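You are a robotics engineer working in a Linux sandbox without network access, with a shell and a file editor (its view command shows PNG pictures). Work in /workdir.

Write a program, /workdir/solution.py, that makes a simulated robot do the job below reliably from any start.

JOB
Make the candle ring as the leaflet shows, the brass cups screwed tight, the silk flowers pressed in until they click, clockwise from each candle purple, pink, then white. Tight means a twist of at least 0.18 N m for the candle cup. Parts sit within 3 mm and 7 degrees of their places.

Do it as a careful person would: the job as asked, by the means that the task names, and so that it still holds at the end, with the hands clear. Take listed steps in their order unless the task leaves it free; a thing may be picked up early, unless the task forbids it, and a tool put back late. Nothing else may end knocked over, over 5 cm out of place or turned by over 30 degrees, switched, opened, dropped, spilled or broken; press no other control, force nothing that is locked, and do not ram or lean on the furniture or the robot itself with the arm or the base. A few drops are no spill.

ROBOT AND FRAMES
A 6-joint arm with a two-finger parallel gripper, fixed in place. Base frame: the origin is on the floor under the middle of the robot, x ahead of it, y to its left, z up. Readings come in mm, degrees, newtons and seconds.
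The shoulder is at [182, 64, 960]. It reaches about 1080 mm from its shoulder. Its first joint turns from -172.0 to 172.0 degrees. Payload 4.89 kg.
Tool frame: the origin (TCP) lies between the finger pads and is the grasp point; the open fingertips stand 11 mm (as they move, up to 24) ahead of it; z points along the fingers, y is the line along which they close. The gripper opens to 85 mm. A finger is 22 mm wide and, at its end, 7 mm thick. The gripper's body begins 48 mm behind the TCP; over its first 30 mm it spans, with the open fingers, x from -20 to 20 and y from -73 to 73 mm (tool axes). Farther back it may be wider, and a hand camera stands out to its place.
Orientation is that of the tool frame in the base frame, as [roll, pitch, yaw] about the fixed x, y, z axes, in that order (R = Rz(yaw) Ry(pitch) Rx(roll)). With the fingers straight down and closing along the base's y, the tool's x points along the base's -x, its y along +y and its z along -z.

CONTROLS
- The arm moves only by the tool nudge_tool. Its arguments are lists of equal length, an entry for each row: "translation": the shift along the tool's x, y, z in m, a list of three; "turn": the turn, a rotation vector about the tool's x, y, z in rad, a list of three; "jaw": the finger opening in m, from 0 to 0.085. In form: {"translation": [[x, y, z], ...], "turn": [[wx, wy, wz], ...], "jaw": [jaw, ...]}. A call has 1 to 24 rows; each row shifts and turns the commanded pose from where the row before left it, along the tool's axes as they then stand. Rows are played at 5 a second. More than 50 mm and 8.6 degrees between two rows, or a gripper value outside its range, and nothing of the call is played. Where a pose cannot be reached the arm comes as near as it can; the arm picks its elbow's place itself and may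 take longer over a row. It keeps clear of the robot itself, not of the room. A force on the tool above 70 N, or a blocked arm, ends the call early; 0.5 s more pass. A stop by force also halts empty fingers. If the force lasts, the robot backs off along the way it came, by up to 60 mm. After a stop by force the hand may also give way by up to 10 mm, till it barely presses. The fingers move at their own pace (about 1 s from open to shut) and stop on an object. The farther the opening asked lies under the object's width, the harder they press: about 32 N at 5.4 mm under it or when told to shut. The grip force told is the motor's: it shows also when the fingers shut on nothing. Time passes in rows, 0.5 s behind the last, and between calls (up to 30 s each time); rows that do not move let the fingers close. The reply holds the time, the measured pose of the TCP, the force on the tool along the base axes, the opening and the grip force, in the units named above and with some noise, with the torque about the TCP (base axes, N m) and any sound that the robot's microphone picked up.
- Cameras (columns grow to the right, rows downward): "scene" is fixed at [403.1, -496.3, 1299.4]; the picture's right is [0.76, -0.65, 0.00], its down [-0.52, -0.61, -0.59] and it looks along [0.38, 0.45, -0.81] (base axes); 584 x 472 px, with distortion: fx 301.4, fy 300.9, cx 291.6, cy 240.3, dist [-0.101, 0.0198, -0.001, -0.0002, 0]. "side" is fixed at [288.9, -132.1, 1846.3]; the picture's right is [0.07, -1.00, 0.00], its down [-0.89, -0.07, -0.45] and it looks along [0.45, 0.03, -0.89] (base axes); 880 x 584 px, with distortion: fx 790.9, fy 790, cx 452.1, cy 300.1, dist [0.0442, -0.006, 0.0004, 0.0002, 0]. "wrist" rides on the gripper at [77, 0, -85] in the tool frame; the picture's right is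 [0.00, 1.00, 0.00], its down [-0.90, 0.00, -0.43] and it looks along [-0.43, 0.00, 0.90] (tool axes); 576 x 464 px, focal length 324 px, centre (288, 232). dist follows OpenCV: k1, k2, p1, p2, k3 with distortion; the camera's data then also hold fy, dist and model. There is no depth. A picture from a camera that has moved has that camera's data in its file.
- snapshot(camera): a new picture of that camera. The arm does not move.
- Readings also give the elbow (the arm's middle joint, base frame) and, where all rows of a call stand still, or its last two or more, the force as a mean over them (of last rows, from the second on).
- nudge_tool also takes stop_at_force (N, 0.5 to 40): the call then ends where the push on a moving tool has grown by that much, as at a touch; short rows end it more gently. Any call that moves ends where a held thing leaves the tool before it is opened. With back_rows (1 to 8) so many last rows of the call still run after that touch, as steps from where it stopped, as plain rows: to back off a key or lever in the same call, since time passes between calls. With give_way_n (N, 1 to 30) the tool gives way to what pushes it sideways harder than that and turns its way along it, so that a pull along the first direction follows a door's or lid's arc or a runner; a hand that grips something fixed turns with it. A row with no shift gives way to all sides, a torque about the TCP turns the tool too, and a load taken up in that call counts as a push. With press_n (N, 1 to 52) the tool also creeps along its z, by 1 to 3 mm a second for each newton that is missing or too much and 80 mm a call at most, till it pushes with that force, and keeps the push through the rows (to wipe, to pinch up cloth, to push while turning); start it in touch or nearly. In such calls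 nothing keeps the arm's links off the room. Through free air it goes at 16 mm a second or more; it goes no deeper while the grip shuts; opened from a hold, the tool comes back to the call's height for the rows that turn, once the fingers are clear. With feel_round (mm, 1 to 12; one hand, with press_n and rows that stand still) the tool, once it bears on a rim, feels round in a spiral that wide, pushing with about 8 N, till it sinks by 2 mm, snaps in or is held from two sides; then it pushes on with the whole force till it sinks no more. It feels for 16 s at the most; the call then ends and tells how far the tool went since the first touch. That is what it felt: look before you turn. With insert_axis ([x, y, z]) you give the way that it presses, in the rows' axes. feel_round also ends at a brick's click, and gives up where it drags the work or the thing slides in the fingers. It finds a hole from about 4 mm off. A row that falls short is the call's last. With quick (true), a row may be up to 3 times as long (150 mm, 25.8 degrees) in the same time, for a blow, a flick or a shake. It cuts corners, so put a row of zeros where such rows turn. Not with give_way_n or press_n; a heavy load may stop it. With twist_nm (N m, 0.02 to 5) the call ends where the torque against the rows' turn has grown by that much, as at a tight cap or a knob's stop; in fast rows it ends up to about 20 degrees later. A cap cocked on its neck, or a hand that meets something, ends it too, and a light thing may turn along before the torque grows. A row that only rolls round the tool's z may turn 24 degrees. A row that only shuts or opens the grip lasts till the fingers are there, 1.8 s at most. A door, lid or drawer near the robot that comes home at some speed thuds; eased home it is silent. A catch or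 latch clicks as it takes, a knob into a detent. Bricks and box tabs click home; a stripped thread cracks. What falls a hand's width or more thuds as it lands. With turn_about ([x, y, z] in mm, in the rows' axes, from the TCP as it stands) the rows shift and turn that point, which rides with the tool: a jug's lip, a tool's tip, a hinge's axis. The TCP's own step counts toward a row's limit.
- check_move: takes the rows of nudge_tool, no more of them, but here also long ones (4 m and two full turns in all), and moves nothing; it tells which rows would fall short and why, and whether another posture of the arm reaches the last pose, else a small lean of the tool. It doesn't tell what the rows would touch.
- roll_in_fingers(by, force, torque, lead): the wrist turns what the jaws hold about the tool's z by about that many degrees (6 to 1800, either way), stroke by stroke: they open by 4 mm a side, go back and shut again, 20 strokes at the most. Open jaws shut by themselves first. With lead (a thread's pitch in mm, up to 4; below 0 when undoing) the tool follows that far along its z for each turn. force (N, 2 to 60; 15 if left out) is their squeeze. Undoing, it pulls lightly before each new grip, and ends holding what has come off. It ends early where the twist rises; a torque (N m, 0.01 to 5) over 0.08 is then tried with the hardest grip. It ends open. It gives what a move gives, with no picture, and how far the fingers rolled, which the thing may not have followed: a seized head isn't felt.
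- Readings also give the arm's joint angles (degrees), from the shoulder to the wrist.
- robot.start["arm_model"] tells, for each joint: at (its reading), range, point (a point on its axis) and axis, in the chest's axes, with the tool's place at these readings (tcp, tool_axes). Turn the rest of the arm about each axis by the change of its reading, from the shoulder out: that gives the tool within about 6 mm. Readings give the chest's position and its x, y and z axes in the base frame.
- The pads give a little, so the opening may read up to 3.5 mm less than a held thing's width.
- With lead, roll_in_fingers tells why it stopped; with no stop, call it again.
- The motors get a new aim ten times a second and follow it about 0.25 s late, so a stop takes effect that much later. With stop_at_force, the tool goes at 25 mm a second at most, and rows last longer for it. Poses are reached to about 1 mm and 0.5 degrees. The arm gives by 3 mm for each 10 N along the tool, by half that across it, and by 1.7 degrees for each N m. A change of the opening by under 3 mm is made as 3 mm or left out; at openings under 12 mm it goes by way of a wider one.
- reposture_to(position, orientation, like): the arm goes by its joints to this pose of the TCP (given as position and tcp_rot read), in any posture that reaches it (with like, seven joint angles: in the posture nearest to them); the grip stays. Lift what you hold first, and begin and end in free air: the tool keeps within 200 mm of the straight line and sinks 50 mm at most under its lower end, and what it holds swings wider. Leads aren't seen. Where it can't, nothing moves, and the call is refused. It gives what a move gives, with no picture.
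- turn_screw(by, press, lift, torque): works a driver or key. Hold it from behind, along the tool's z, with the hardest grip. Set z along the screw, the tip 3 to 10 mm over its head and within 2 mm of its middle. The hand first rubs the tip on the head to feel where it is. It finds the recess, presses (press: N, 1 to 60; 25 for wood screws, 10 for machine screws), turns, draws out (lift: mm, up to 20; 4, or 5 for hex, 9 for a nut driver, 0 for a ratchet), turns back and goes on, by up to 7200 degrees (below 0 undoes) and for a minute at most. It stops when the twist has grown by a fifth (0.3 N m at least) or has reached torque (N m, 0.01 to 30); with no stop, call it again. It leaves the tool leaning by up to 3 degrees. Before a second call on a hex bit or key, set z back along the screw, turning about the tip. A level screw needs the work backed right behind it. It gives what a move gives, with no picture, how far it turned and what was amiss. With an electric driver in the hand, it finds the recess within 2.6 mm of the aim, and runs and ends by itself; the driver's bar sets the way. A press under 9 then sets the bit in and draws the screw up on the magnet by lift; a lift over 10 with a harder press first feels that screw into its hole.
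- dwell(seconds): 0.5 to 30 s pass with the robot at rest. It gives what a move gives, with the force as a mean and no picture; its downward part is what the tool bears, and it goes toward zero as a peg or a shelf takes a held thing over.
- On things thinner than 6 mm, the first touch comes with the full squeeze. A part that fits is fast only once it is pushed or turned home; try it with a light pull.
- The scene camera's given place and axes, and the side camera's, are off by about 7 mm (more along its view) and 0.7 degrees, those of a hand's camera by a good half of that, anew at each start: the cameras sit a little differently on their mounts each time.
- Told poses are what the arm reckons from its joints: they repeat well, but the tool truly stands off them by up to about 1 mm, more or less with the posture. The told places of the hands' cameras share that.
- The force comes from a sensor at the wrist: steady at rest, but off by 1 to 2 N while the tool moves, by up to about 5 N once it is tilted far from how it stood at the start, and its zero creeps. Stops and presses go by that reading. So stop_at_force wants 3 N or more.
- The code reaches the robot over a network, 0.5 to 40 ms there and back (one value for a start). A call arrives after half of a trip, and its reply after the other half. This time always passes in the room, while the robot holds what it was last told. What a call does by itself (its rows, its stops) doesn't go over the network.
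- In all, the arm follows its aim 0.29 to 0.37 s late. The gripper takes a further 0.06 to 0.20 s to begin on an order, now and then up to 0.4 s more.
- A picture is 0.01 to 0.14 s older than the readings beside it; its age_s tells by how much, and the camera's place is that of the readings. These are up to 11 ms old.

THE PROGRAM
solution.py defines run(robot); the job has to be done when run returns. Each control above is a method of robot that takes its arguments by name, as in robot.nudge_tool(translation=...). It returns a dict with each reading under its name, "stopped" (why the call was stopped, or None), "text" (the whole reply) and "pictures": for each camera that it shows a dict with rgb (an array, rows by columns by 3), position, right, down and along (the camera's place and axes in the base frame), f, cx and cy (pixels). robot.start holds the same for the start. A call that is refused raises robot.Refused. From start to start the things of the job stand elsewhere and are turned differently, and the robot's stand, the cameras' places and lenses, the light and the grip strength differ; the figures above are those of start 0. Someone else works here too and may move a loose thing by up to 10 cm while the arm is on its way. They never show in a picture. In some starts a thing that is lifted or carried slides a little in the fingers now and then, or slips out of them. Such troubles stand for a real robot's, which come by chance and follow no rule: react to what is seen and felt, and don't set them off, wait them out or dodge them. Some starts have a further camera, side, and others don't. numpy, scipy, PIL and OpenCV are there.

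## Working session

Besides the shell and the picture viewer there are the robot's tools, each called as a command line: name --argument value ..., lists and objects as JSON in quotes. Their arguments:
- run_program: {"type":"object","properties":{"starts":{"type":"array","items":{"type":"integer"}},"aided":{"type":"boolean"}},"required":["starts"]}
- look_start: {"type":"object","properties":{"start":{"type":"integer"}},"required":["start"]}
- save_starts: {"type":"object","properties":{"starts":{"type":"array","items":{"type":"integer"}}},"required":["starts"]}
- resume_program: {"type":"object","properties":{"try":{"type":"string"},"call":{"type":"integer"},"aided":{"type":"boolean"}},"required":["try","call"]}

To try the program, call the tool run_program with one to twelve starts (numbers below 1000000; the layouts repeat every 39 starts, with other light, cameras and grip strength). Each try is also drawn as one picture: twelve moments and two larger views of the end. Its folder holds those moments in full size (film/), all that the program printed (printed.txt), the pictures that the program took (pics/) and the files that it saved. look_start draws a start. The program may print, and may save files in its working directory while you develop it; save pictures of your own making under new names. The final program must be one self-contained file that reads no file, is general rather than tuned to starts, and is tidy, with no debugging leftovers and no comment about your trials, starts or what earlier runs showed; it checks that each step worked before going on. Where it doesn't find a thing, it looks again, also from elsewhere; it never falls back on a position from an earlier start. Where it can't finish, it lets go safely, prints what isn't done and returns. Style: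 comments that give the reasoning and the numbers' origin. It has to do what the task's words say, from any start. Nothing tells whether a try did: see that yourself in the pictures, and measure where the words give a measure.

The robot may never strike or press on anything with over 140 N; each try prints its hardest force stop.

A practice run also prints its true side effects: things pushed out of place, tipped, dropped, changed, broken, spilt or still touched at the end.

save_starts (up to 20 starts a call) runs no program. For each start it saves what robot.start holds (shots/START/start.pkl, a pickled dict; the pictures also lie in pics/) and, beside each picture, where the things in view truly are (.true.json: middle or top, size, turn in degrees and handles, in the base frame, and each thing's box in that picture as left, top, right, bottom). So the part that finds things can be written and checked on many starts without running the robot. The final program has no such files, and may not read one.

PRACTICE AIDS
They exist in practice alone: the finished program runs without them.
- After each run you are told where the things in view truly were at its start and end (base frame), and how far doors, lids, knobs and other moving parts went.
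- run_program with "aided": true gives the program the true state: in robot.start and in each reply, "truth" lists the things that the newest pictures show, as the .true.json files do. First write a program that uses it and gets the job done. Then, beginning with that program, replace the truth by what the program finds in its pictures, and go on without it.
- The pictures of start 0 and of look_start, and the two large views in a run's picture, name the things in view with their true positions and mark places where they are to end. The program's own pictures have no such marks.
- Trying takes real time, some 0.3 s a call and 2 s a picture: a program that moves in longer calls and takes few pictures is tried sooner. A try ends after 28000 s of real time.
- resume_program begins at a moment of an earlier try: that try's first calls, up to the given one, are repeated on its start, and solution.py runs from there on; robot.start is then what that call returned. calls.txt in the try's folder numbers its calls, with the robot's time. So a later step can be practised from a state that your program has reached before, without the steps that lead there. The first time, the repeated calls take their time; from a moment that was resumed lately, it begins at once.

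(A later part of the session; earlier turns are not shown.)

```bash
cd /workdir && wc -l src/*.py && cat build.sh
```

```text
   226 src/a_core.py
   171 src/b_arm.py
   350 src/c_plan.py
   347 src/d_see.py
    28 src/dev.py
    70 src/dev2.py
    77 src/dev3.py
    16 src/e1.py
    33 src/e2.py
    33 src/e3.py
    34 src/e4.py
    37 src/e5.py
    27 src/e6.py
    41 src/e7.py
    25 src/e8.py
   438 src/e_find.py
   462 src/f_job.py
    76 src/lib0.py
    35 src/x1.py
    45 src/x2.py
    17 src/x3.py
    13 src/x4.py
  2601 total
#!/bin/bash
# ./build.sh [extra files...]  -> solution.py
cd /workdir; cat src/a_core.py src/b_arm.py src/c_plan.py src/d_see.py src/e_find.py src/f_job.py "$@" > solution.py; python -c "import ast;ast.parse(open('solution.py').read())"
```

```bash
cd /workdir && cat src/a_core.py src/b_arm.py
```

```text
"""Builds the candle ring: collars, cups, pink, purple and white flowers, candles.

Everything is found with the wrist camera, which is first calibrated on the ring.
Lengths are in mm, angles in degrees, forces in N, all in the robot's base frame.
The parts' sizes were measured from pictures and with the gripper.
"""
from collections import namedtuple
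from functools import cached_property
from itertools import combinations

import cv2
import numpy as np
from scipy.optimize import least_squares
from scipy.spatial.transform import Rotation

UP = np.array([0.0, 0.0, 1.0])
FINGERS_DOWN = np.diag([-1.0, 1.0, -1.0])
OPEN = 85.0

# The ring has twelve places, 30 degrees apart; every fourth one is a stud.
# Heights count from the bench top.
RING_RADIUS = 115.0
RING_HALF_WIDTH = 42.0
MOSS_TOP = 22.0
SOCKET_TOP = 38.0
STUD_TOP = 42.0
BOARD_TOP = 20.0
STAND_TOP = 32.0
PEG_LENGTH = 14.0


class Trouble(Exception):
    """A step did not work; the caller looks again and tries anew."""


# ---------------------------------------------------------------- geometry

def norm(v):
    return np.linalg.norm(v, axis=-1)


def unit(v):
    v = np.asarray(v, float)
    return v / np.maximum(norm(v), 1e-9)[..., None]


def turn(axis, degrees):
    """Rotation matrix (or matrices) about an axis."""
    return Rotation.from_rotvec(unit(axis) * np.radians(degrees)[..., None]).as_matrix()


def heading(degrees):
    a = np.radians(degrees)
    return np.stack([np.cos(a), np.sin(a), np.zeros_like(a)], -1)


def bearing(v):
    v = np.asarray(v)
    return np.degrees(np.arctan2(v[..., 1], v[..., 0]))


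def angle_between(a, b):
    return np.degrees(np.arccos(np.clip(np.sum(unit(a) * unit(b), -1), -1, 1)))


def wrap(degrees, period=360.0):
    return (degrees + period / 2) % period - period / 2


def tool_axes(yaw, lean=0.0):
    """Fingers closing level and leaning towards the heading `yaw`.

    A positive lean puts the camera on the low side, a negative one on the high side.
    """
    yaw, lean = np.broadcast_arrays(np.asarray(yaw, float), np.asarray(lean, float))
    return turn(UP, yaw) @ turn([0, 1, 0], -lean) @ FINGERS_DOWN


def square_to(axis):
    """Two unit vectors square to an axis and to each other."""
    first = unit(np.cross(axis, UP if abs(axis[2]) < 0.9 else [1.0, 0, 0]))
    return first, np.cross(axis, first)


def tip_reach(opening):
    """How far the fingertips stand ahead of the TCP: 11 mm open, 24.3 shut (57 mm links)."""
    return 11.0 + 0.957 * (np.sqrt(57.15 ** 2 - (opening / 2 - 4.9) ** 2) - 43.04)


# -------------------------------------------------------------- kinematics

class Kinematics:
    """Closed-form model of the six-joint arm, elbow up, for many poses at once."""

    def __init__(self, start):
        model = start["arm_model"]
        point, axis = np.array(model["point"]), np.array(model["axis"])
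        self.base = np.array(start["chest position"]) + [point[0, 0], point[0, 1], point[1, 2]]
        self.upper = norm(np.cross(point[3] - point[1], axis[1]))
        self.fore = norm(np.cross(point[4] - point[3], axis[1]))
        self.side = (point[6] - point[0]) @ axis[1]
        self.link = norm(np.cross(point[6] - point[5], axis[6]))
        self.hand = (np.array(model["tcp"]) - point[5]) @ axis[6]
        # Stay off the joints' ends, the stretched elbow, the wrist's singular poses,
        # and the folds at which the robot takes the hand to meet the arm.
        limits = np.array(model["range"])[[0, 1, 3, 4, 5, 6]] + [5.0, -5.0]
        limits[2] = 10.0, 150.0
        limits[3] = 15.0, 255.0
        limits[4] = 22.0, 145.0
        self.low, self.high = limits.T

    def joints(self, p, axes):
        """Joint angles for tool poses, and whether the arm can take them."""
        z = axes[..., 2]
        wrist = p - self.hand * z - self.base
        swing = bearing(wrist) - np.degrees(
            np.arcsin(self.side / np.maximum(norm(wrist[..., :2]), self.side)))
        out, across = heading(swing), heading(swing + 90)
        link = unit(np.cross(z, across))
        end = wrist - self.link * link
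        r, h = np.sum(end * out, -1), end[..., 2]
        cosine = (r * r + h * h - self.upper ** 2 - self.fore ** 2) / (2 * self.upper * self.fore)
        elbow = np.arccos(np.clip(cosine, -1, 1))
        shoulder = np.arctan2(r, h) - np.arctan2(self.fore * np.sin(elbow),
                                                 self.upper + self.fore * np.cos(elbow))
        pitch = shoulder + elbow + np.pi / 2 - np.arctan2(np.sum(link * out, -1), link[..., 2])
        roll = np.arctan2(np.sum(np.cross(link, -axes[..., 0]) * z, -1),
                          np.sum(link * -axes[..., 0], -1))
        q = np.stack([swing, np.degrees(shoulder), np.degrees(elbow), np.degrees(pitch),
                      angle_between(z, across), np.degrees(roll)], -1)
        return q, np.all((q >= self.low) & (q <= self.high), -1)

    def chain(self, q):
        """TCP, tool axes and the links' corner points for joint angles."""
        out, across = heading(q[..., 0]), heading(q[..., 0] + 90)

        def in_plane(degrees):
            a = np.radians(degrees)[..., None]
            return np.sin(a) * out + np.cos(a) * UP

        elbow = self.base + self.upper * in_plane(q[..., 1])
        end = elbow + self.fore * in_plane(q[..., 1] + q[..., 2])
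        link = in_plane(q[..., 1] + q[..., 2] - q[..., 3] + 90)
        corner = end + self.side * across
        wrist = corner + self.link * link
        bend, roll = np.radians(q[..., 4:5]), np.radians(q[..., 5:6])
        z = np.cos(bend) * across + np.sin(bend) * np.cross(across, link)
        x = -(np.cos(roll) * link + np.sin(roll) * np.cross(z, link))
        axes = np.stack([x, np.cross(z, x), z], -1)
        return wrist + self.hand * z, axes, (elbow, end, corner, wrist)

    def link_balls(self, q):
        """Centres and radii of balls that cover the forearm and the wrist housings."""
        elbow, end, corner, wrist = self.chain(q)[2]
        centres = [elbow + (end - elbow) * t for t in (0.3, 0.5, 0.65, 0.8, 0.9)]
        centres += [end + (corner - end) * t for t in (-0.2, 0.1, 0.4, 0.7, 1.0)]
        centres += [corner + (wrist - corner) * t for t in (-0.25, 0.35, 0.7, 1.0)]
        return np.stack(centres, -2), np.full(len(centres), 50.0)


def hand_balls(opening):
    """Balls (x, y, z, radius in the tool frame) that cover gripper, camera and flange."""
    half, tip = opening / 2, tip_reach(opening)
    finger = [(8, half + 3.5, tip - 3, 3.6), (3, half + 3.5, tip - 3, 3.6),
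              (7, half + 5, tip - 11, 5), (5, half + 7, tip - 21, 7.5),
              (4, half + 9, tip - 33, 10), (5, half + 12, tip - 47, 13),
              (3, half + 14, tip - 60, 17), (0, 42 + half / 4, -62, 21),
              (0, 42, -80, 22), (0, 18, -70, 22)]
    balls = [(sx * x, sy * y, z, r) for x, y, z, r in finger
             for sy in (1, -1) for sx in ((1, -1) if x else (1,))]
    balls += [(0, 0, z, 42) for z in (-112, -140, -170, -200, -235, -265)]
    balls += [(82, y, -98, 22) for y in (-6, 6)] + [(55, 0, -108, 20)]
    balls += [(-52, 0, z, 22) for z in (-92, -118)]
    return np.array(balls, float)


# ---------------------------------------------------------------- obstacles

class Obstacles:
    """What the arm has to keep clear of: the bench and simple shapes standing on it."""

    def __init__(self, bench):
        self.bench = bench
        self.front = 0.0    # the least x known to lie over the bench
        self.posts = []     # x, y, radius, top, radius of the circle it is swept round
        self.blocks = []    # centre, yaw, half sizes, top
        self.solids = []    # convex solids, as rows of outward normal and offset

    def gaps(self, centres, radii):
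        """Distance of each ball from the nearest shape; the bench itself is left out."""
        gap = np.full(centres.shape[:-1], 500.0)
        x, y, z = np.moveaxis(centres, -1, 0)
        for px, py, radius, top, sweep in self.posts:
            out = np.abs(np.hypot(x - px, y - py) - sweep) - radius
            gap = np.minimum(gap, self._corner(out, z - top))
        for centre, yaw, half, top in self.blocks:
            local = np.abs((centres - centre) @ turn(UP, yaw))[..., :2] - half
            out = self._corner(local[..., 0], local[..., 1])
            gap = np.minimum(gap, self._corner(out, z - top))
        for faces in self.solids:
            gap = np.minimum(gap, np.max(centres @ faces[:, :3].T - faces[:, 3], -1))
        return gap - radii

    @staticmethod
    def _corner(a, b):
        return np.hypot(np.maximum(a, 0), np.maximum(b, 0)) + np.minimum(np.maximum(a, b), 0)

    def room(self, kinematics, q, opening, load=None):
        """Least clearance of arm, hand and load for joint angles.

        The fingertips are placed to a millimetre and have to work close to things,
        so their clearance counts threefold, and over the bare bench tenfold.
        """
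        p, axes, _ = kinematics.chain(q)
        balls = hand_balls(opening)
        weight = np.where(balls[:, 3] <= 10, 3.0, np.where(balls[:, 3] <= 17, 2.0, 1.0))
        if load is not None:
            balls, weight = np.vstack([balls, load]), np.r_[weight, np.ones(len(load))]
        centres = p[..., None, :] + balls[:, :3] @ np.swapaxes(axes, -1, -2)
        links, radii = kinematics.link_balls(q)
        centres, radii = np.concatenate([centres, links], -2), np.r_[balls[:, 3], radii]
        weight = np.r_[weight, np.ones(links.shape[-2])]
        over_bench = (centres[..., 2] - radii - self.bench) * np.where(weight == 3, 10.0, weight)
        column = norm(centres[..., :2] - kinematics.base[:2]) - radii - 110.0
        column[..., len(balls):len(balls) + 3] = 500.0
        return np.minimum(np.minimum(self.gaps(centres, radii) * weight, over_bench), column).min(-1)


# ------------------------------------------------------------------ motion

class Arm:
    """Moves the tool, turning poses in the base frame into the robot's rows."""

    ROW_SHIFT, ROW_TURN, ROWS = 42.0, 7.5, 24    # just inside the limits of a call

    def __init__(self, robot):
        self.robot = robot
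        self.kinematics = Kinematics(robot.start)
        self.jaw = OPEN
        self.load = None    # balls in the tool frame that cover the held part
        self.clicked = False
        self.tare = 0.0
        self.take(robot.start)

    def take(self, reply):
        self.reply = reply
        self.p = np.array(reply["position"], float)
        self.axes = Rotation.from_euler("xyz", reply["tcp_rot"], degrees=True).as_matrix()
        self.q = np.array(reply["joint angles"], float)[[0, 1, 3, 4, 5, 6]]
        self.width = reply["width"]
        self.force = np.array(reply.get("mean force", reply["ft_force"]), float)
        self.listen(reply)
        return reply

    def listen(self, reply):
        heard = "".join(line for line in reply["text"].splitlines() if line.startswith("heard"))
        self.clicked |= "snap" in heard or "click" in heard

    def zero(self):
        """Note the force reading in free air; it creeps, and depends on the tool's tilt."""
        self.tare = self.force[2]

    @property
    def push(self):
        """How hard the tool presses down."""
        return self.force[2] - self.tare

    def play(self, points, frames, **options):
        """One call through the given poses, reckoned from the measured pose."""
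        p, axes, shifts, turns = self.p, self.axes, [], []
        for point, frame in zip(points, frames):
            shifts.append((axes.T @ (point - p) / 1000).tolist())
            turns.append(Rotation.from_matrix(axes.T @ frame).as_rotvec().tolist())
            p, axes = point, frame
        return self.take(self.robot.nudge_tool(translation=shifts, turn=turns,
                                               jaw=[self.jaw / 1000] * len(shifts), **options))

    def stay(self, rows=1, **options):
        return self.play([self.p] * rows, [self.axes] * rows, **options)

    def grip(self, opening):
        self.jaw = float(np.clip(opening, 0, OPEN))
        self.stay(2)
        return self.width

    def shift(self, by, step=ROW_SHIFT, rest=0, **options):
        """A straight move by a vector. Being relative, it is safe to use under load."""
        rows = min(self.ROWS - rest, max(1, int(np.ceil(norm(by) / step))))
        points = [self.p + np.asarray(by) * min(k, rows) / rows for k in range(1, rows + rest + 1)]
        return self.play(points, [self.axes] * len(points), **options)

    def line(self, p, axes=None, step=ROW_SHIFT, **options):
        """A short straight move to a pose, with a last row at rest to let the arm settle."""
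        swing = Rotation.from_matrix(self.axes.T @ (self.axes if axes is None else axes)).as_rotvec()
        rows = max(norm(p - self.p) / step, np.degrees(norm(swing)) / self.ROW_TURN)
        rows = int(np.clip(np.ceil(rows), 1, self.ROWS - 1))
        part = np.minimum(np.arange(1, rows + 2) / rows, 1)[:, None]
        frames = self.axes @ Rotation.from_rotvec(part * swing).as_matrix()
        return self.play(self.p + part * (p - self.p), frames, **options)

    def settle(self, p, axes, within=0.45):
        """Trim the pose in free air; the joints stick by about half a millimetre."""
        for _ in range(4):
            askew = np.degrees(Rotation.from_matrix(self.axes.T @ axes).magnitude())
            if norm(self.p - p) < within and askew < 0.35:
                return
            self.line(p, axes)
        if norm(self.p - p) > 3:
            raise Trouble("the arm did not get to its pose")

    def touch(self, by, force=3.0, step=2.0):
        """Move slowly by a vector; true if the tool met something on the way."""
        return bool(self.shift(by, step, stop_at_force=force)["stopped"])

    def feel_for_hole(self, radius, force):
        """Let the robot feel round for a hole straight below, and press the part into it."""
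        self.stay(2, press_n=force, feel_round=radius, insert_axis=(-UP @ self.axes).tolist())

    def unload(self):
        """Rise till the tool barely presses; the arm gives by some 0.25 mm a newton."""
        for _ in range(3):
            if self.push > 3:
                self.shift(0.2 * self.push * UP, rest=1)

    def _raised(self, q, height):
        """Joint angles for the same tool axes at a height, drawn in if that is out of reach."""
        p, axes, _ = self.kinematics.chain(q)
        inward = unit((self.kinematics.base - p) * [1, 1, 0])
        options = p + max(height - p[2], 0) * UP + np.arange(0, 200, 15)[:, None] * inward
        angles, ok = self.kinematics.joints(options, np.tile(axes, (len(options), 1, 1)))
        return angles[np.argmax(ok)] if ok.any() else q

    @staticmethod
    def _trace(corners):
        """Joint angles at most 1.5 degrees apart along a path with the given corners."""
        legs = [np.linspace(a, b, 2 + int(np.abs(b - a).max() / 1.5))[1:]
                for a, b in zip(corners, corners[1:])]
        return np.vstack([corners[0]] + legs)

    def route(self, goal, obstacles):
        """The lowest path by the joints that keeps 30 mm of room, or as much as its ends have."""
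        ends = obstacles.room(self.kinematics, np.array([self.q, goal]), self.width, self.load)
        midway = self.kinematics.base + 480 * heading((self.q[0] + goal[0]) / 2 + 16) + 80 * UP
        if self.load is not None:    # what slips out must not fall to the floor
            midway[0] = max(midway[0], obstacles.front + 70)
        ready = self.kinematics.joints(midway, FINGERS_DOWN)[0]
        ready[5] = (self.q[5] + goal[5]) / 2
        paths = [[self.q, goal]]
        for via in ([], [ready]):
            paths += [[self.q, self._raised(self.q, obstacles.bench + h), *via,
                       self._raised(goal, obstacles.bench + h), goal]
                      for h in (130, 170, 220, 280, 350)]
        best, best_spare = None, -np.inf
        for corners in paths:
            trace = self._trace(corners)
            gone = np.r_[0, np.cumsum(norm(np.diff(self.kinematics.chain(trace)[0], axis=0))
                                      + 2 * norm(np.diff(trace[:, 3:], axis=0)))]
            wanted = np.minimum(30, np.minimum(ends[0] - 4 + gone / 6,
                                               ends[1] - 4 + (gone[-1] - gone) / 6))
            room = obstacles.room(self.kinematics, trace, self.width, self.load)
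            spare = (room - wanted).min()
            if spare >= 0:
                return trace
            if spare > best_spare and room.min() > min(3, ends.min() - 4):
                best, best_spare = trace, spare
        if best is None:
            raise Trouble("no free way for the arm")
        return best

    def travel(self, p, axes, obstacles, opening=OPEN):
        """Go to a pose round the obstacles, starting and ending gently.

        Empty fingers end at the given opening. They close before the move or open
        after it, so that the hand has one shape all the way.
        """
        goal, ok = self.kinematics.joints(np.asarray(p, float), axes)
        if not ok:
            raise Trouble("a pose is out of reach")
        if self.load is None and opening < self.jaw:
            self.grip(opening)
        trace = self.route(goal, obstacles)
        points, frames, _ = self.kinematics.chain(trace)
        swings = Rotation.from_matrix(np.swapaxes(frames[:-1], 1, 2) @ frames[1:]).magnitude()
        effort = np.maximum(norm(np.diff(points, axis=0)) / self.ROW_SHIFT,
                            np.degrees(swings) / self.ROW_TURN)
        effort = np.r_[0, np.cumsum(effort + 1e-6)]
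        rows = int(np.ceil(effort[-1])) + 1
        marks = np.minimum((np.arange(1, rows + 2) - 0.5) / (rows - 0.5 + 1e-6), 1) * effort[-1]
        path = np.stack([np.interp(marks, effort, joint) for joint in trace.T], -1)
        points, frames, _ = self.kinematics.chain(path)
        points[-1], frames[-1] = p, axes
        for part in np.array_split(np.arange(len(path)), int(np.ceil(len(path) / self.ROWS))):
            reply = self.play(points[part], frames[part])
            if reply["stopped"] or norm(self.p - points[part[-1]]) > 15:
                raise Trouble("a move was cut short: %s" % reply["stopped"])
        if self.load is None and opening > self.jaw:
            self.grip(opening)
```

```bash
cd /workdir && cat src/c_plan.py
```

```text
# ------------------------------------------------------------------- parts

# Every part is round about its axis, and made of convex pieces: each a material
# and a list of (height over the foot, radius).
STEM = [("stem", [(0, 1.5), (1.5, 3), (14, 3)]), ("stem", [(14, 6.2), (17, 6.2)])]
PIECES = {
    "collar": [("hub", [(0, 11), (12, 11)]), ("leaf", [(4, 34), (7, 34)])],
    "cup": [("brass", [(0, 10), (12, 10)]), ("brass", [(12, 12.5), (14, 14), (36, 14)])],
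    "candle": [("wax", [(0, 9.5), (4, 10.5), (108, 10.5), (120, 3)])],
    "pink": STEM + [("stem", [(17, 3), (28, 5)]),
                    ("pink", [(28, 8), (35, 20), (44, 25.5), (52, 21), (61, 10)])],
    "purple": STEM + [("stem", [(17, 5), (25, 8)]),
                      ("purple", [(25, 11), (29, 21), (33, 24), (38, 17), (42, 8)])],
    "white": STEM + [("stem", [(17, 6), (27, 6.8), (37, 6.8)]),
                     ("white", [(35, 8), (37, 23), (47, 24), (59, 18), (69, 4)])],
}
OUTLINES = {kind: np.array(sorted(point for _, piece in pieces for point in piece), float)
            for kind, pieces in PIECES.items()}
FLOWERS = ("pink", "purple", "white")
# Height of a flower head's widest ring, where the fingers take it.
HEAD = {"pink": 42.0, "purple": 29.0, "white": 43.0}
HEAD_WIDTH = 52.5
# Height at which fingers 22 mm wide can take a flower's stem and stay under its head.
STALK = {"pink": 14.0, "purple": 12.0, "white": 17.0}
WICK = 7.0
# Where a part's foot first meets its place, and where it ends, over the bench.
MOUTH = {"collar": STUD_TOP, "cup": STUD_TOP, "candle": 70.0, **dict.fromkeys(FLOWERS, SOCKET_TOP)}
SEAT = {"collar": MOSS_TOP, "cup": 34.0, "candle": 48.0,
        **dict.fromkeys(FLOWERS, SOCKET_TOP - PEG_LENGTH)}
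# How far a part reaches down into its wooden holder.
SUNK = {"candle": STAND_TOP - 8.0, **dict.fromkeys(FLOWERS, PEG_LENGTH)}
# The tilts, other than upright, at which a part can come to rest; a flower lies on its peg
# and the rim of its head, on the side of its head, or on its top.
REST_TILTS = {"cup": (90, 180), "candle": (90,), "pink": (60, 110, 158), "purple": (54, 150),
              "white": (58, 105, 142)}
# A collar that is let go on its edge at this tilt falls upright.
ON_EDGE = 72.0
# The heights and the radius of the patches of colour that give a loose part away.
PATCHES = {"collar": [((6,), 30), ((28,), 30)], "cup": [((15,), 15)], "candle": [((55, 80, 105), 12), ((10,), 12)],
           "pink": [((45,), 24)], "purple": [((32,), 22)], "white": [((55,), 22), ((25,), 22)]}

# The least share of a part that a picture has to match: about half of the usual.
SURE = {"collar": 0.38, "cup": 0.25, "candle": 0.25, "pink": 0.25, "purple": 0.25, "white": 0.25}


class Part:
    """A part's kind and pose: the middle of its foot, and the axis from there to its top."""

    def __init__(self, kind, foot, axis=UP):
        self.kind, self.foot, self.axis = kind, np.array(foot, float), unit(axis)
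        self.outline = OUTLINES[kind]
        self.length = self.outline[:, 0].max()
        self.gap = None    # between two leaves of a collar that lies upside down

    def at(self, height):
        return self.foot + np.multiply.outer(height, self.axis)

    def spots(self, points):
        """Where points are that are given in the part's own frame, z along its axis."""
        return self.foot + points @ np.array([*square_to(self.axis), self.axis])

    @property
    def middle(self):
        return self.at(HEAD.get(self.kind, self.length / 2))

    @property
    def colour(self):
        return PIECES[self.kind][-1][0]

    @property
    def tilt(self):
        return angle_between(self.axis, UP)

    def lowest(self):
        height, radius = self.outline.T
        return np.min(self.at(height)[:, 2] - radius * np.sin(np.radians(self.tilt)))

    def resting(self, spot, axis):
        """This part with the given axis, its middle over `spot`, just touching that level."""
        part = Part(self.kind, [0, 0, 0], axis)
        part.foot = np.asarray(spot) - np.r_[part.middle[:2], part.lowest()]
        return part

    def flipped(self):
        return Part(self.kind, self.at(self.length), -self.axis)

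    def settled(self):
        """How this part, just set down, ends up: a collar on its edge falls flat."""
        if self.kind != "collar":
            return self
        way = np.copysign(1, self.axis[2])
        fallen = self.middle - 34 * (way - self.axis[2]) * unit(self.axis * [1, 1, 0])
        return self.resting(np.r_[fallen[:2], self.lowest()], way * UP)

    def rolled(self):
        """Where a flower that has been laid down comes to lie if it rolls on over its head."""
        yaw = bearing(self.axis)
        spot = self.middle + 18 * heading(yaw)
        return self.resting(np.r_[spot[:2], self.lowest()], tilted(self.tilt + 47, yaw))

    def posts(self):
        """Upright cylinders that cover the part."""
        lean = np.sin(np.radians(self.tilt))
        height, radius = self.outline.T
        if lean < 0.2:
            widest = HEAD_WIDTH / 2 if self.kind in FLOWERS else radius.max()
            rim = self.at(height[radius > 0.85 * radius.max()])[:, 2].max() + 2
            core = min(widest, 11 if self.kind in ("collar", "candle") else 18)
            top = self.at(height)[:, 2].max() + WICK * (self.kind == "candle")
            return [(*self.middle[:2], widest, rim, 0), (*self.middle[:2], core, top, 0)]
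        return [(*ball[:2], ball[3], ball[2] + ball[3], 0) for ball in self.balls()]

    def balls(self):
        """Balls along the axis that cover the part."""
        height, radius = self.outline.T
        steps = np.linspace(4, self.length - 8, max(2, int(self.length / 14)))
        sizes = [np.interp(np.linspace(s - 5, s + 5, 5), height, radius).max() for s in steps]
        return np.c_[self.at(steps), np.maximum(sizes, 5)]

    def moved(self, shift, swing=(0.0, 0.0)):
        """This part shifted, and turned about its middle by two angles square to its axis."""
        axis = unit(self.axis + np.radians(swing) @ np.array(square_to(self.axis)))
        height = (self.middle - self.foot) @ self.axis
        return Part(self.kind, self.middle + shift - height * axis, axis)

    def seen_from(self, p, axes):
        """This part in the frame of a tool pose."""
        return Part(self.kind, (self.foot - p) @ axes, self.axis @ axes)

    def carried_to(self, p, axes):
        """Where this part, given in the tool frame, is at a tool pose."""
        return Part(self.kind, p + axes @ self.foot, axes @ self.axis)


def tilted(tilt, yaw):
    return np.sin(np.radians(tilt)) * heading(yaw) + np.cos(np.radians(tilt)) * UP


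class Grasp:
    """A way to hold a part: the fingers close square to its axis, at a height over its foot.

    `slant` is the angle from the fingers' direction to the part's foot, positive towards
    the camera. The fingertips reach `depth` past the axis, which lies `aside` of their
    middle. An `endwise` grasp closes along the axis. `part` is the part in the tool frame.
    A grasp with the fingers' corners alone is less sure; its `risk` counts against its room.
    """

    def __init__(self, kind, height, width, slant, depth, gap, aside=0.0, endwise=False):
        self.width, self.opening, self.risk = width, width + gap, abs(aside) / 2
        axis = heading(slant) if endwise else -tilted(slant, 0.0)
        self.part = Part(kind, [aside, 0, tip_reach(width) - depth] - height * axis, axis)


def both_ways(slants):
    return [sign * slant for slant in slants for sign in ((1, -1) if slant % 180 else (1,))]


def hub_grasp(slant):
    """A collar's hub stands 4 mm over the leaves; leaning fingers take it with their lowest corners."""
    aside = np.interp(abs(slant), (0, 14, 45), (0, 7, 10))
    height = 8.6 + (11 - aside) * np.sin(np.radians(abs(slant)))
    return Grasp("collar", height, 22, slant, 0, 12, aside=aside * np.sign(slant))


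def final_grasps(kind):
    """Grasps that bring a part to its place, the best first."""
    if kind in FLOWERS:
        # At a slant, so that the camera sees the peg under the head.
        return [Grasp(kind, HEAD[kind], HEAD_WIDTH, slant, 11, 15) for slant in (30, 36, 42, 48, 54, 24)]
    if kind == "candle":
        return [Grasp(kind, 98, 21, slant, 8, 18) for slant in both_ways((0, 15, 30, 42, 54))]
    if kind == "cup":
        # Straight, since the wrist has to screw it on.
        return [Grasp(kind, 26, 28, 0, 10, 14)]
    return [hub_grasp(slant) for slant in both_ways((0, 7, 14, 21, 28))]


def side_grasps(kind):
    """Grasps for moving or turning a part on the bench."""
    if kind == "cup":
        return ([Grasp(kind, 24, 28, slant, 5, 12) for slant in both_ways(range(0, 181, 6))]
                + [Grasp(kind, 18, 36, slant, 5, 14, endwise=True) for slant in (90, -90)])
    if kind == "collar":
        # Upside down, its hub is flush with the leaves: only the fingers' corners reach it,
        # through two gaps. Upright fingers nest between the leaves' tips, 65 mm apart.
        return ([hub_grasp(slant) for slant in both_ways(range(0, 46, 9))]
                + [Grasp(kind, 2.4, 22, 180 + slant, 0, 12, aside=9.5 * np.sign(slant))
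                   for slant in both_ways((45, 54))]
                + [Grasp(kind, 8.4, 65, 180, 0, 20)])
    if kind == "candle":
        return [Grasp(kind, 70, 21, slant, 5, 14) for slant in both_ways(range(30, 131, 10))]
    # The stem is easier to get at than a head that rests on the bench.
    return ([Grasp(kind, HEAD[kind], HEAD_WIDTH, slant, 8, 15) for slant in both_ways(range(0, 181, 10))]
            + [Grasp(kind, STALK[kind], 13, slant, 5, 18) for slant in both_ways(range(90, 151, 6))])


def rest_axes(kind):
    """The ways in which a part can be set down on the bench."""
    if kind in FLOWERS:
        standing, tilts = [], REST_TILTS[kind]
    else:
        standing, tilts = ([UP, -UP], [ON_EDGE]) if kind == "collar" else ([UP], [90])
    return standing + [tilted(tilt, yaw) for tilt in tilts for yaw in range(0, 360, 30)]


# ---------------------------------------------------------------- planning

Stance = namedtuple("Stance", "room p axes")    # a tool pose and its clearance


class Planner:
    """Chooses grasps, places and viewpoints by reach and clearance."""

    SPINS = np.arange(0, 360, 7.5)
    BACK = 45.0      # the hand comes in from this far back along its fingers
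    LIFT = 35.0      # and takes a part straight up by this much
    ENOUGH = 14.0    # more clearance than this earns little
    LEAST = 1.0

    def __init__(self, arm):
        self.arm, self.kinematics = arm, arm.kinematics

    def rate(self, p, axes, opening, obstacles):
        """Least clearance at poses, on the way in to them and on the way up; -inf out of reach."""
        rating = np.full(len(p), -np.inf)
        z = axes[..., 2]
        stops = np.stack([p, p - z * self.BACK / 2, p - z * self.BACK, p + self.LIFT * UP], 1)
        q, ok = self.kinematics.joints(stops, np.repeat(axes[:, None], 4, 1))
        ok = ok.all(1) & (np.ptp(q[..., 5], axis=1) < 90) & (z[:, 2] < -0.4)
        if ok.any():
            rating[ok] = obstacles.room(self.kinematics, q[ok], opening).min(1)
        return rating

    def stance(self, held, part, opening, obstacles, like=None):
        """The best tool pose that has a held part (tool frame) at a part's pose.

        Only the turn about the part's axis is free; with `like` it is the one nearest
        to those tool axes. Where a part has gaps, the fingers close along them.
        """
        own, target = (np.column_stack([*square_to(x.axis), x.axis]) for x in (held, part))
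        axes = turn(part.axis, self.SPINS) @ target @ own.T
        if like is not None:
            alike = np.einsum("nij,ij->n", axes, like).argmax()
            axes = turn(part.axis, np.arange(-4, 4.1, 0.25)) @ axes[alike]
            axes = axes[[np.einsum("nij,ij->n", axes, like).argmax()]]
        elif part.gap is not None:
            off = np.arctan2(np.cross(axes[0, :, 1], part.gap) @ part.axis, axes[0, :, 1] @ part.gap)
            axes = turn(part.axis, np.degrees(off) + np.arange(0, 360, 60)) @ axes[0]
        p = part.foot - axes @ held.foot
        room = self.rate(p, axes, opening, obstacles)
        # Among roomy poses prefer level fingers, an upright hand and little wrist travel.
        roll = self.kinematics.joints(p, axes)[0][:, 5]
        merit = (np.minimum(room, self.ENOUGH) + 0.1 * np.minimum(room, 40)
                 - 8 * np.abs(axes[:, 2, 1]) - 2 * axes[:, 2, 2]
                 - 0.004 * np.abs(roll - self.arm.q[5]))
        k = np.argmax(merit)
        return Stance(room[k], p[k], axes[k])

    def direct(self, part, target, obstacles):
        """(clearance, grasp) of the best grasp that takes a part and brings it to its place."""
        best = (-np.inf, None)
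        for grasp in final_grasps(part.kind):
            room = self.stance(grasp.part, part, grasp.opening, obstacles).room
            if room > best[0]:
                room = min(room, self.stance(grasp.part, target, grasp.opening, obstacles).room)
            # A grasp farther down the list has to be clearly roomier.
            if room > best[0] + 2 or room >= self.LEAST > best[0]:
                best = (room, grasp)
            if best[0] >= self.ENOUGH / 2:
                break
        return best

    def regrasp(self, part, target, stations, obstacles):
        """(grasp, resting pose) from which a part can go to its place, or else gets nearer to that."""
        grasps = side_grasps(part.kind)
        rests = [part.resting(spot, axis) for spot in stations for axis in rest_axes(part.kind)]

        def room(grasp, pose):
            return self.stance(grasp.part, pose, grasp.opening, obstacles).room

        def usable(pairs):
            return sorted((pair for pair in pairs if pair[0] >= self.LEAST), key=lambda pair: -pair[0])

        def best_move(takes, goals):
            best, best_merit = None, -np.inf
            for onward, rest in goals:
                for take, grasp in takes:
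                    if min(onward, self.ENOUGH) + 2 * min(take, self.ENOUGH) <= best_merit + 1:
                        break
                    put = self.stance(grasp.part, rest, grasp.opening, obstacles)
                    merit = (min(onward, self.ENOUGH) + 2 * min(take, put.room, self.ENOUGH)
                             - 20 * abs(put.axes[2, 1]) - grasp.risk)
                    if put.room >= self.LEAST and merit > best_merit:
                        best, best_merit = (grasp, rest), merit
            return best

        def promise(rest):
            """The room for going on from a rest; it counts less if the part may roll out of it."""
            onward = min(self.direct(rest.settled(), target, obstacles)[0], self.ENOUGH)
            if onward > self.LEAST and part.kind in FLOWERS:
                if rest.tilt > 90:
                    return self.LEAST
                if part.kind == "white" and self.direct(rest.rolled(), target, obstacles)[0] < 3:
                    return self.LEAST + onward / 2
            return onward

        takes = usable((room(grasp, part), grasp) for grasp in grasps)
        goals = usable((promise(rest), rest) for rest in rests)
        move = best_move(takes, goals)
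        if move is None and goals:
            # Two moves: first to a pose from which one more leads to one of the best goals.
            seconds = usable((max(room(grasp, rest) for _, rest in goals[:6]), grasp) for grasp in grasps)
            move = best_move(takes, usable(
                (max([min(put, room(grasp, rest.settled())) for put, grasp in seconds], default=0), rest)
                for rest in rests))
        if move is None:
            raise Trouble("no room to take the %s" % part.kind)
        return move

    def viewpoint(self, target, eye, line, distance, obstacles, slope, yaws=None, unlike=()):
        """A tool pose whose camera, at `eye`, has a target along `line` (both in the tool frame).

        It looks down at about `slope` from the vertical, past the obstacles, and from
        another side than the directions in `unlike`.
        """
        yaws = np.arange(0, 360, 15) if yaws is None else yaws
        yaw, lean, far = (grid.ravel() for grid in np.meshgrid(
            yaws, np.arange(-55, 46, 5), distance * np.array([1, 1.25, 1.6])))
        axes = tool_axes(yaw, lean)
        sight = axes @ line
        p = target - axes @ eye - far[:, None] * sight
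        q, ok = self.kinematics.joints(p, axes)
        ok &= np.abs(angle_between(sight, -UP) - slope) < 26
        if not ok.any():
            raise Trouble("no viewpoint within reach")
        p, axes, sight, q, far = p[ok], axes[ok], sight[ok], q[ok], far[ok]
        load = self.arm.load
        room = obstacles.room(self.kinematics, q, OPEN if load is None else self.arm.width, load)
        beam = target - np.arange(25, 150, 12)[:, None] * sight[:, None]
        merit = (5 * np.minimum(room, 25) + 1.5 * np.minimum(obstacles.gaps(beam, 0).min(1), 25)
                 - np.abs(angle_between(sight, -UP) - slope) - 50 * far / distance
                 - 0.06 * np.abs(q - self.arm.q).max(1))
        for other in unlike:
            merit += 1.5 * np.minimum(angle_between(sight, other), 50)
        k = np.argmax(merit)
        if room[k] < 10:
            raise Trouble("no free viewpoint")
        return p[k], axes[k]
```

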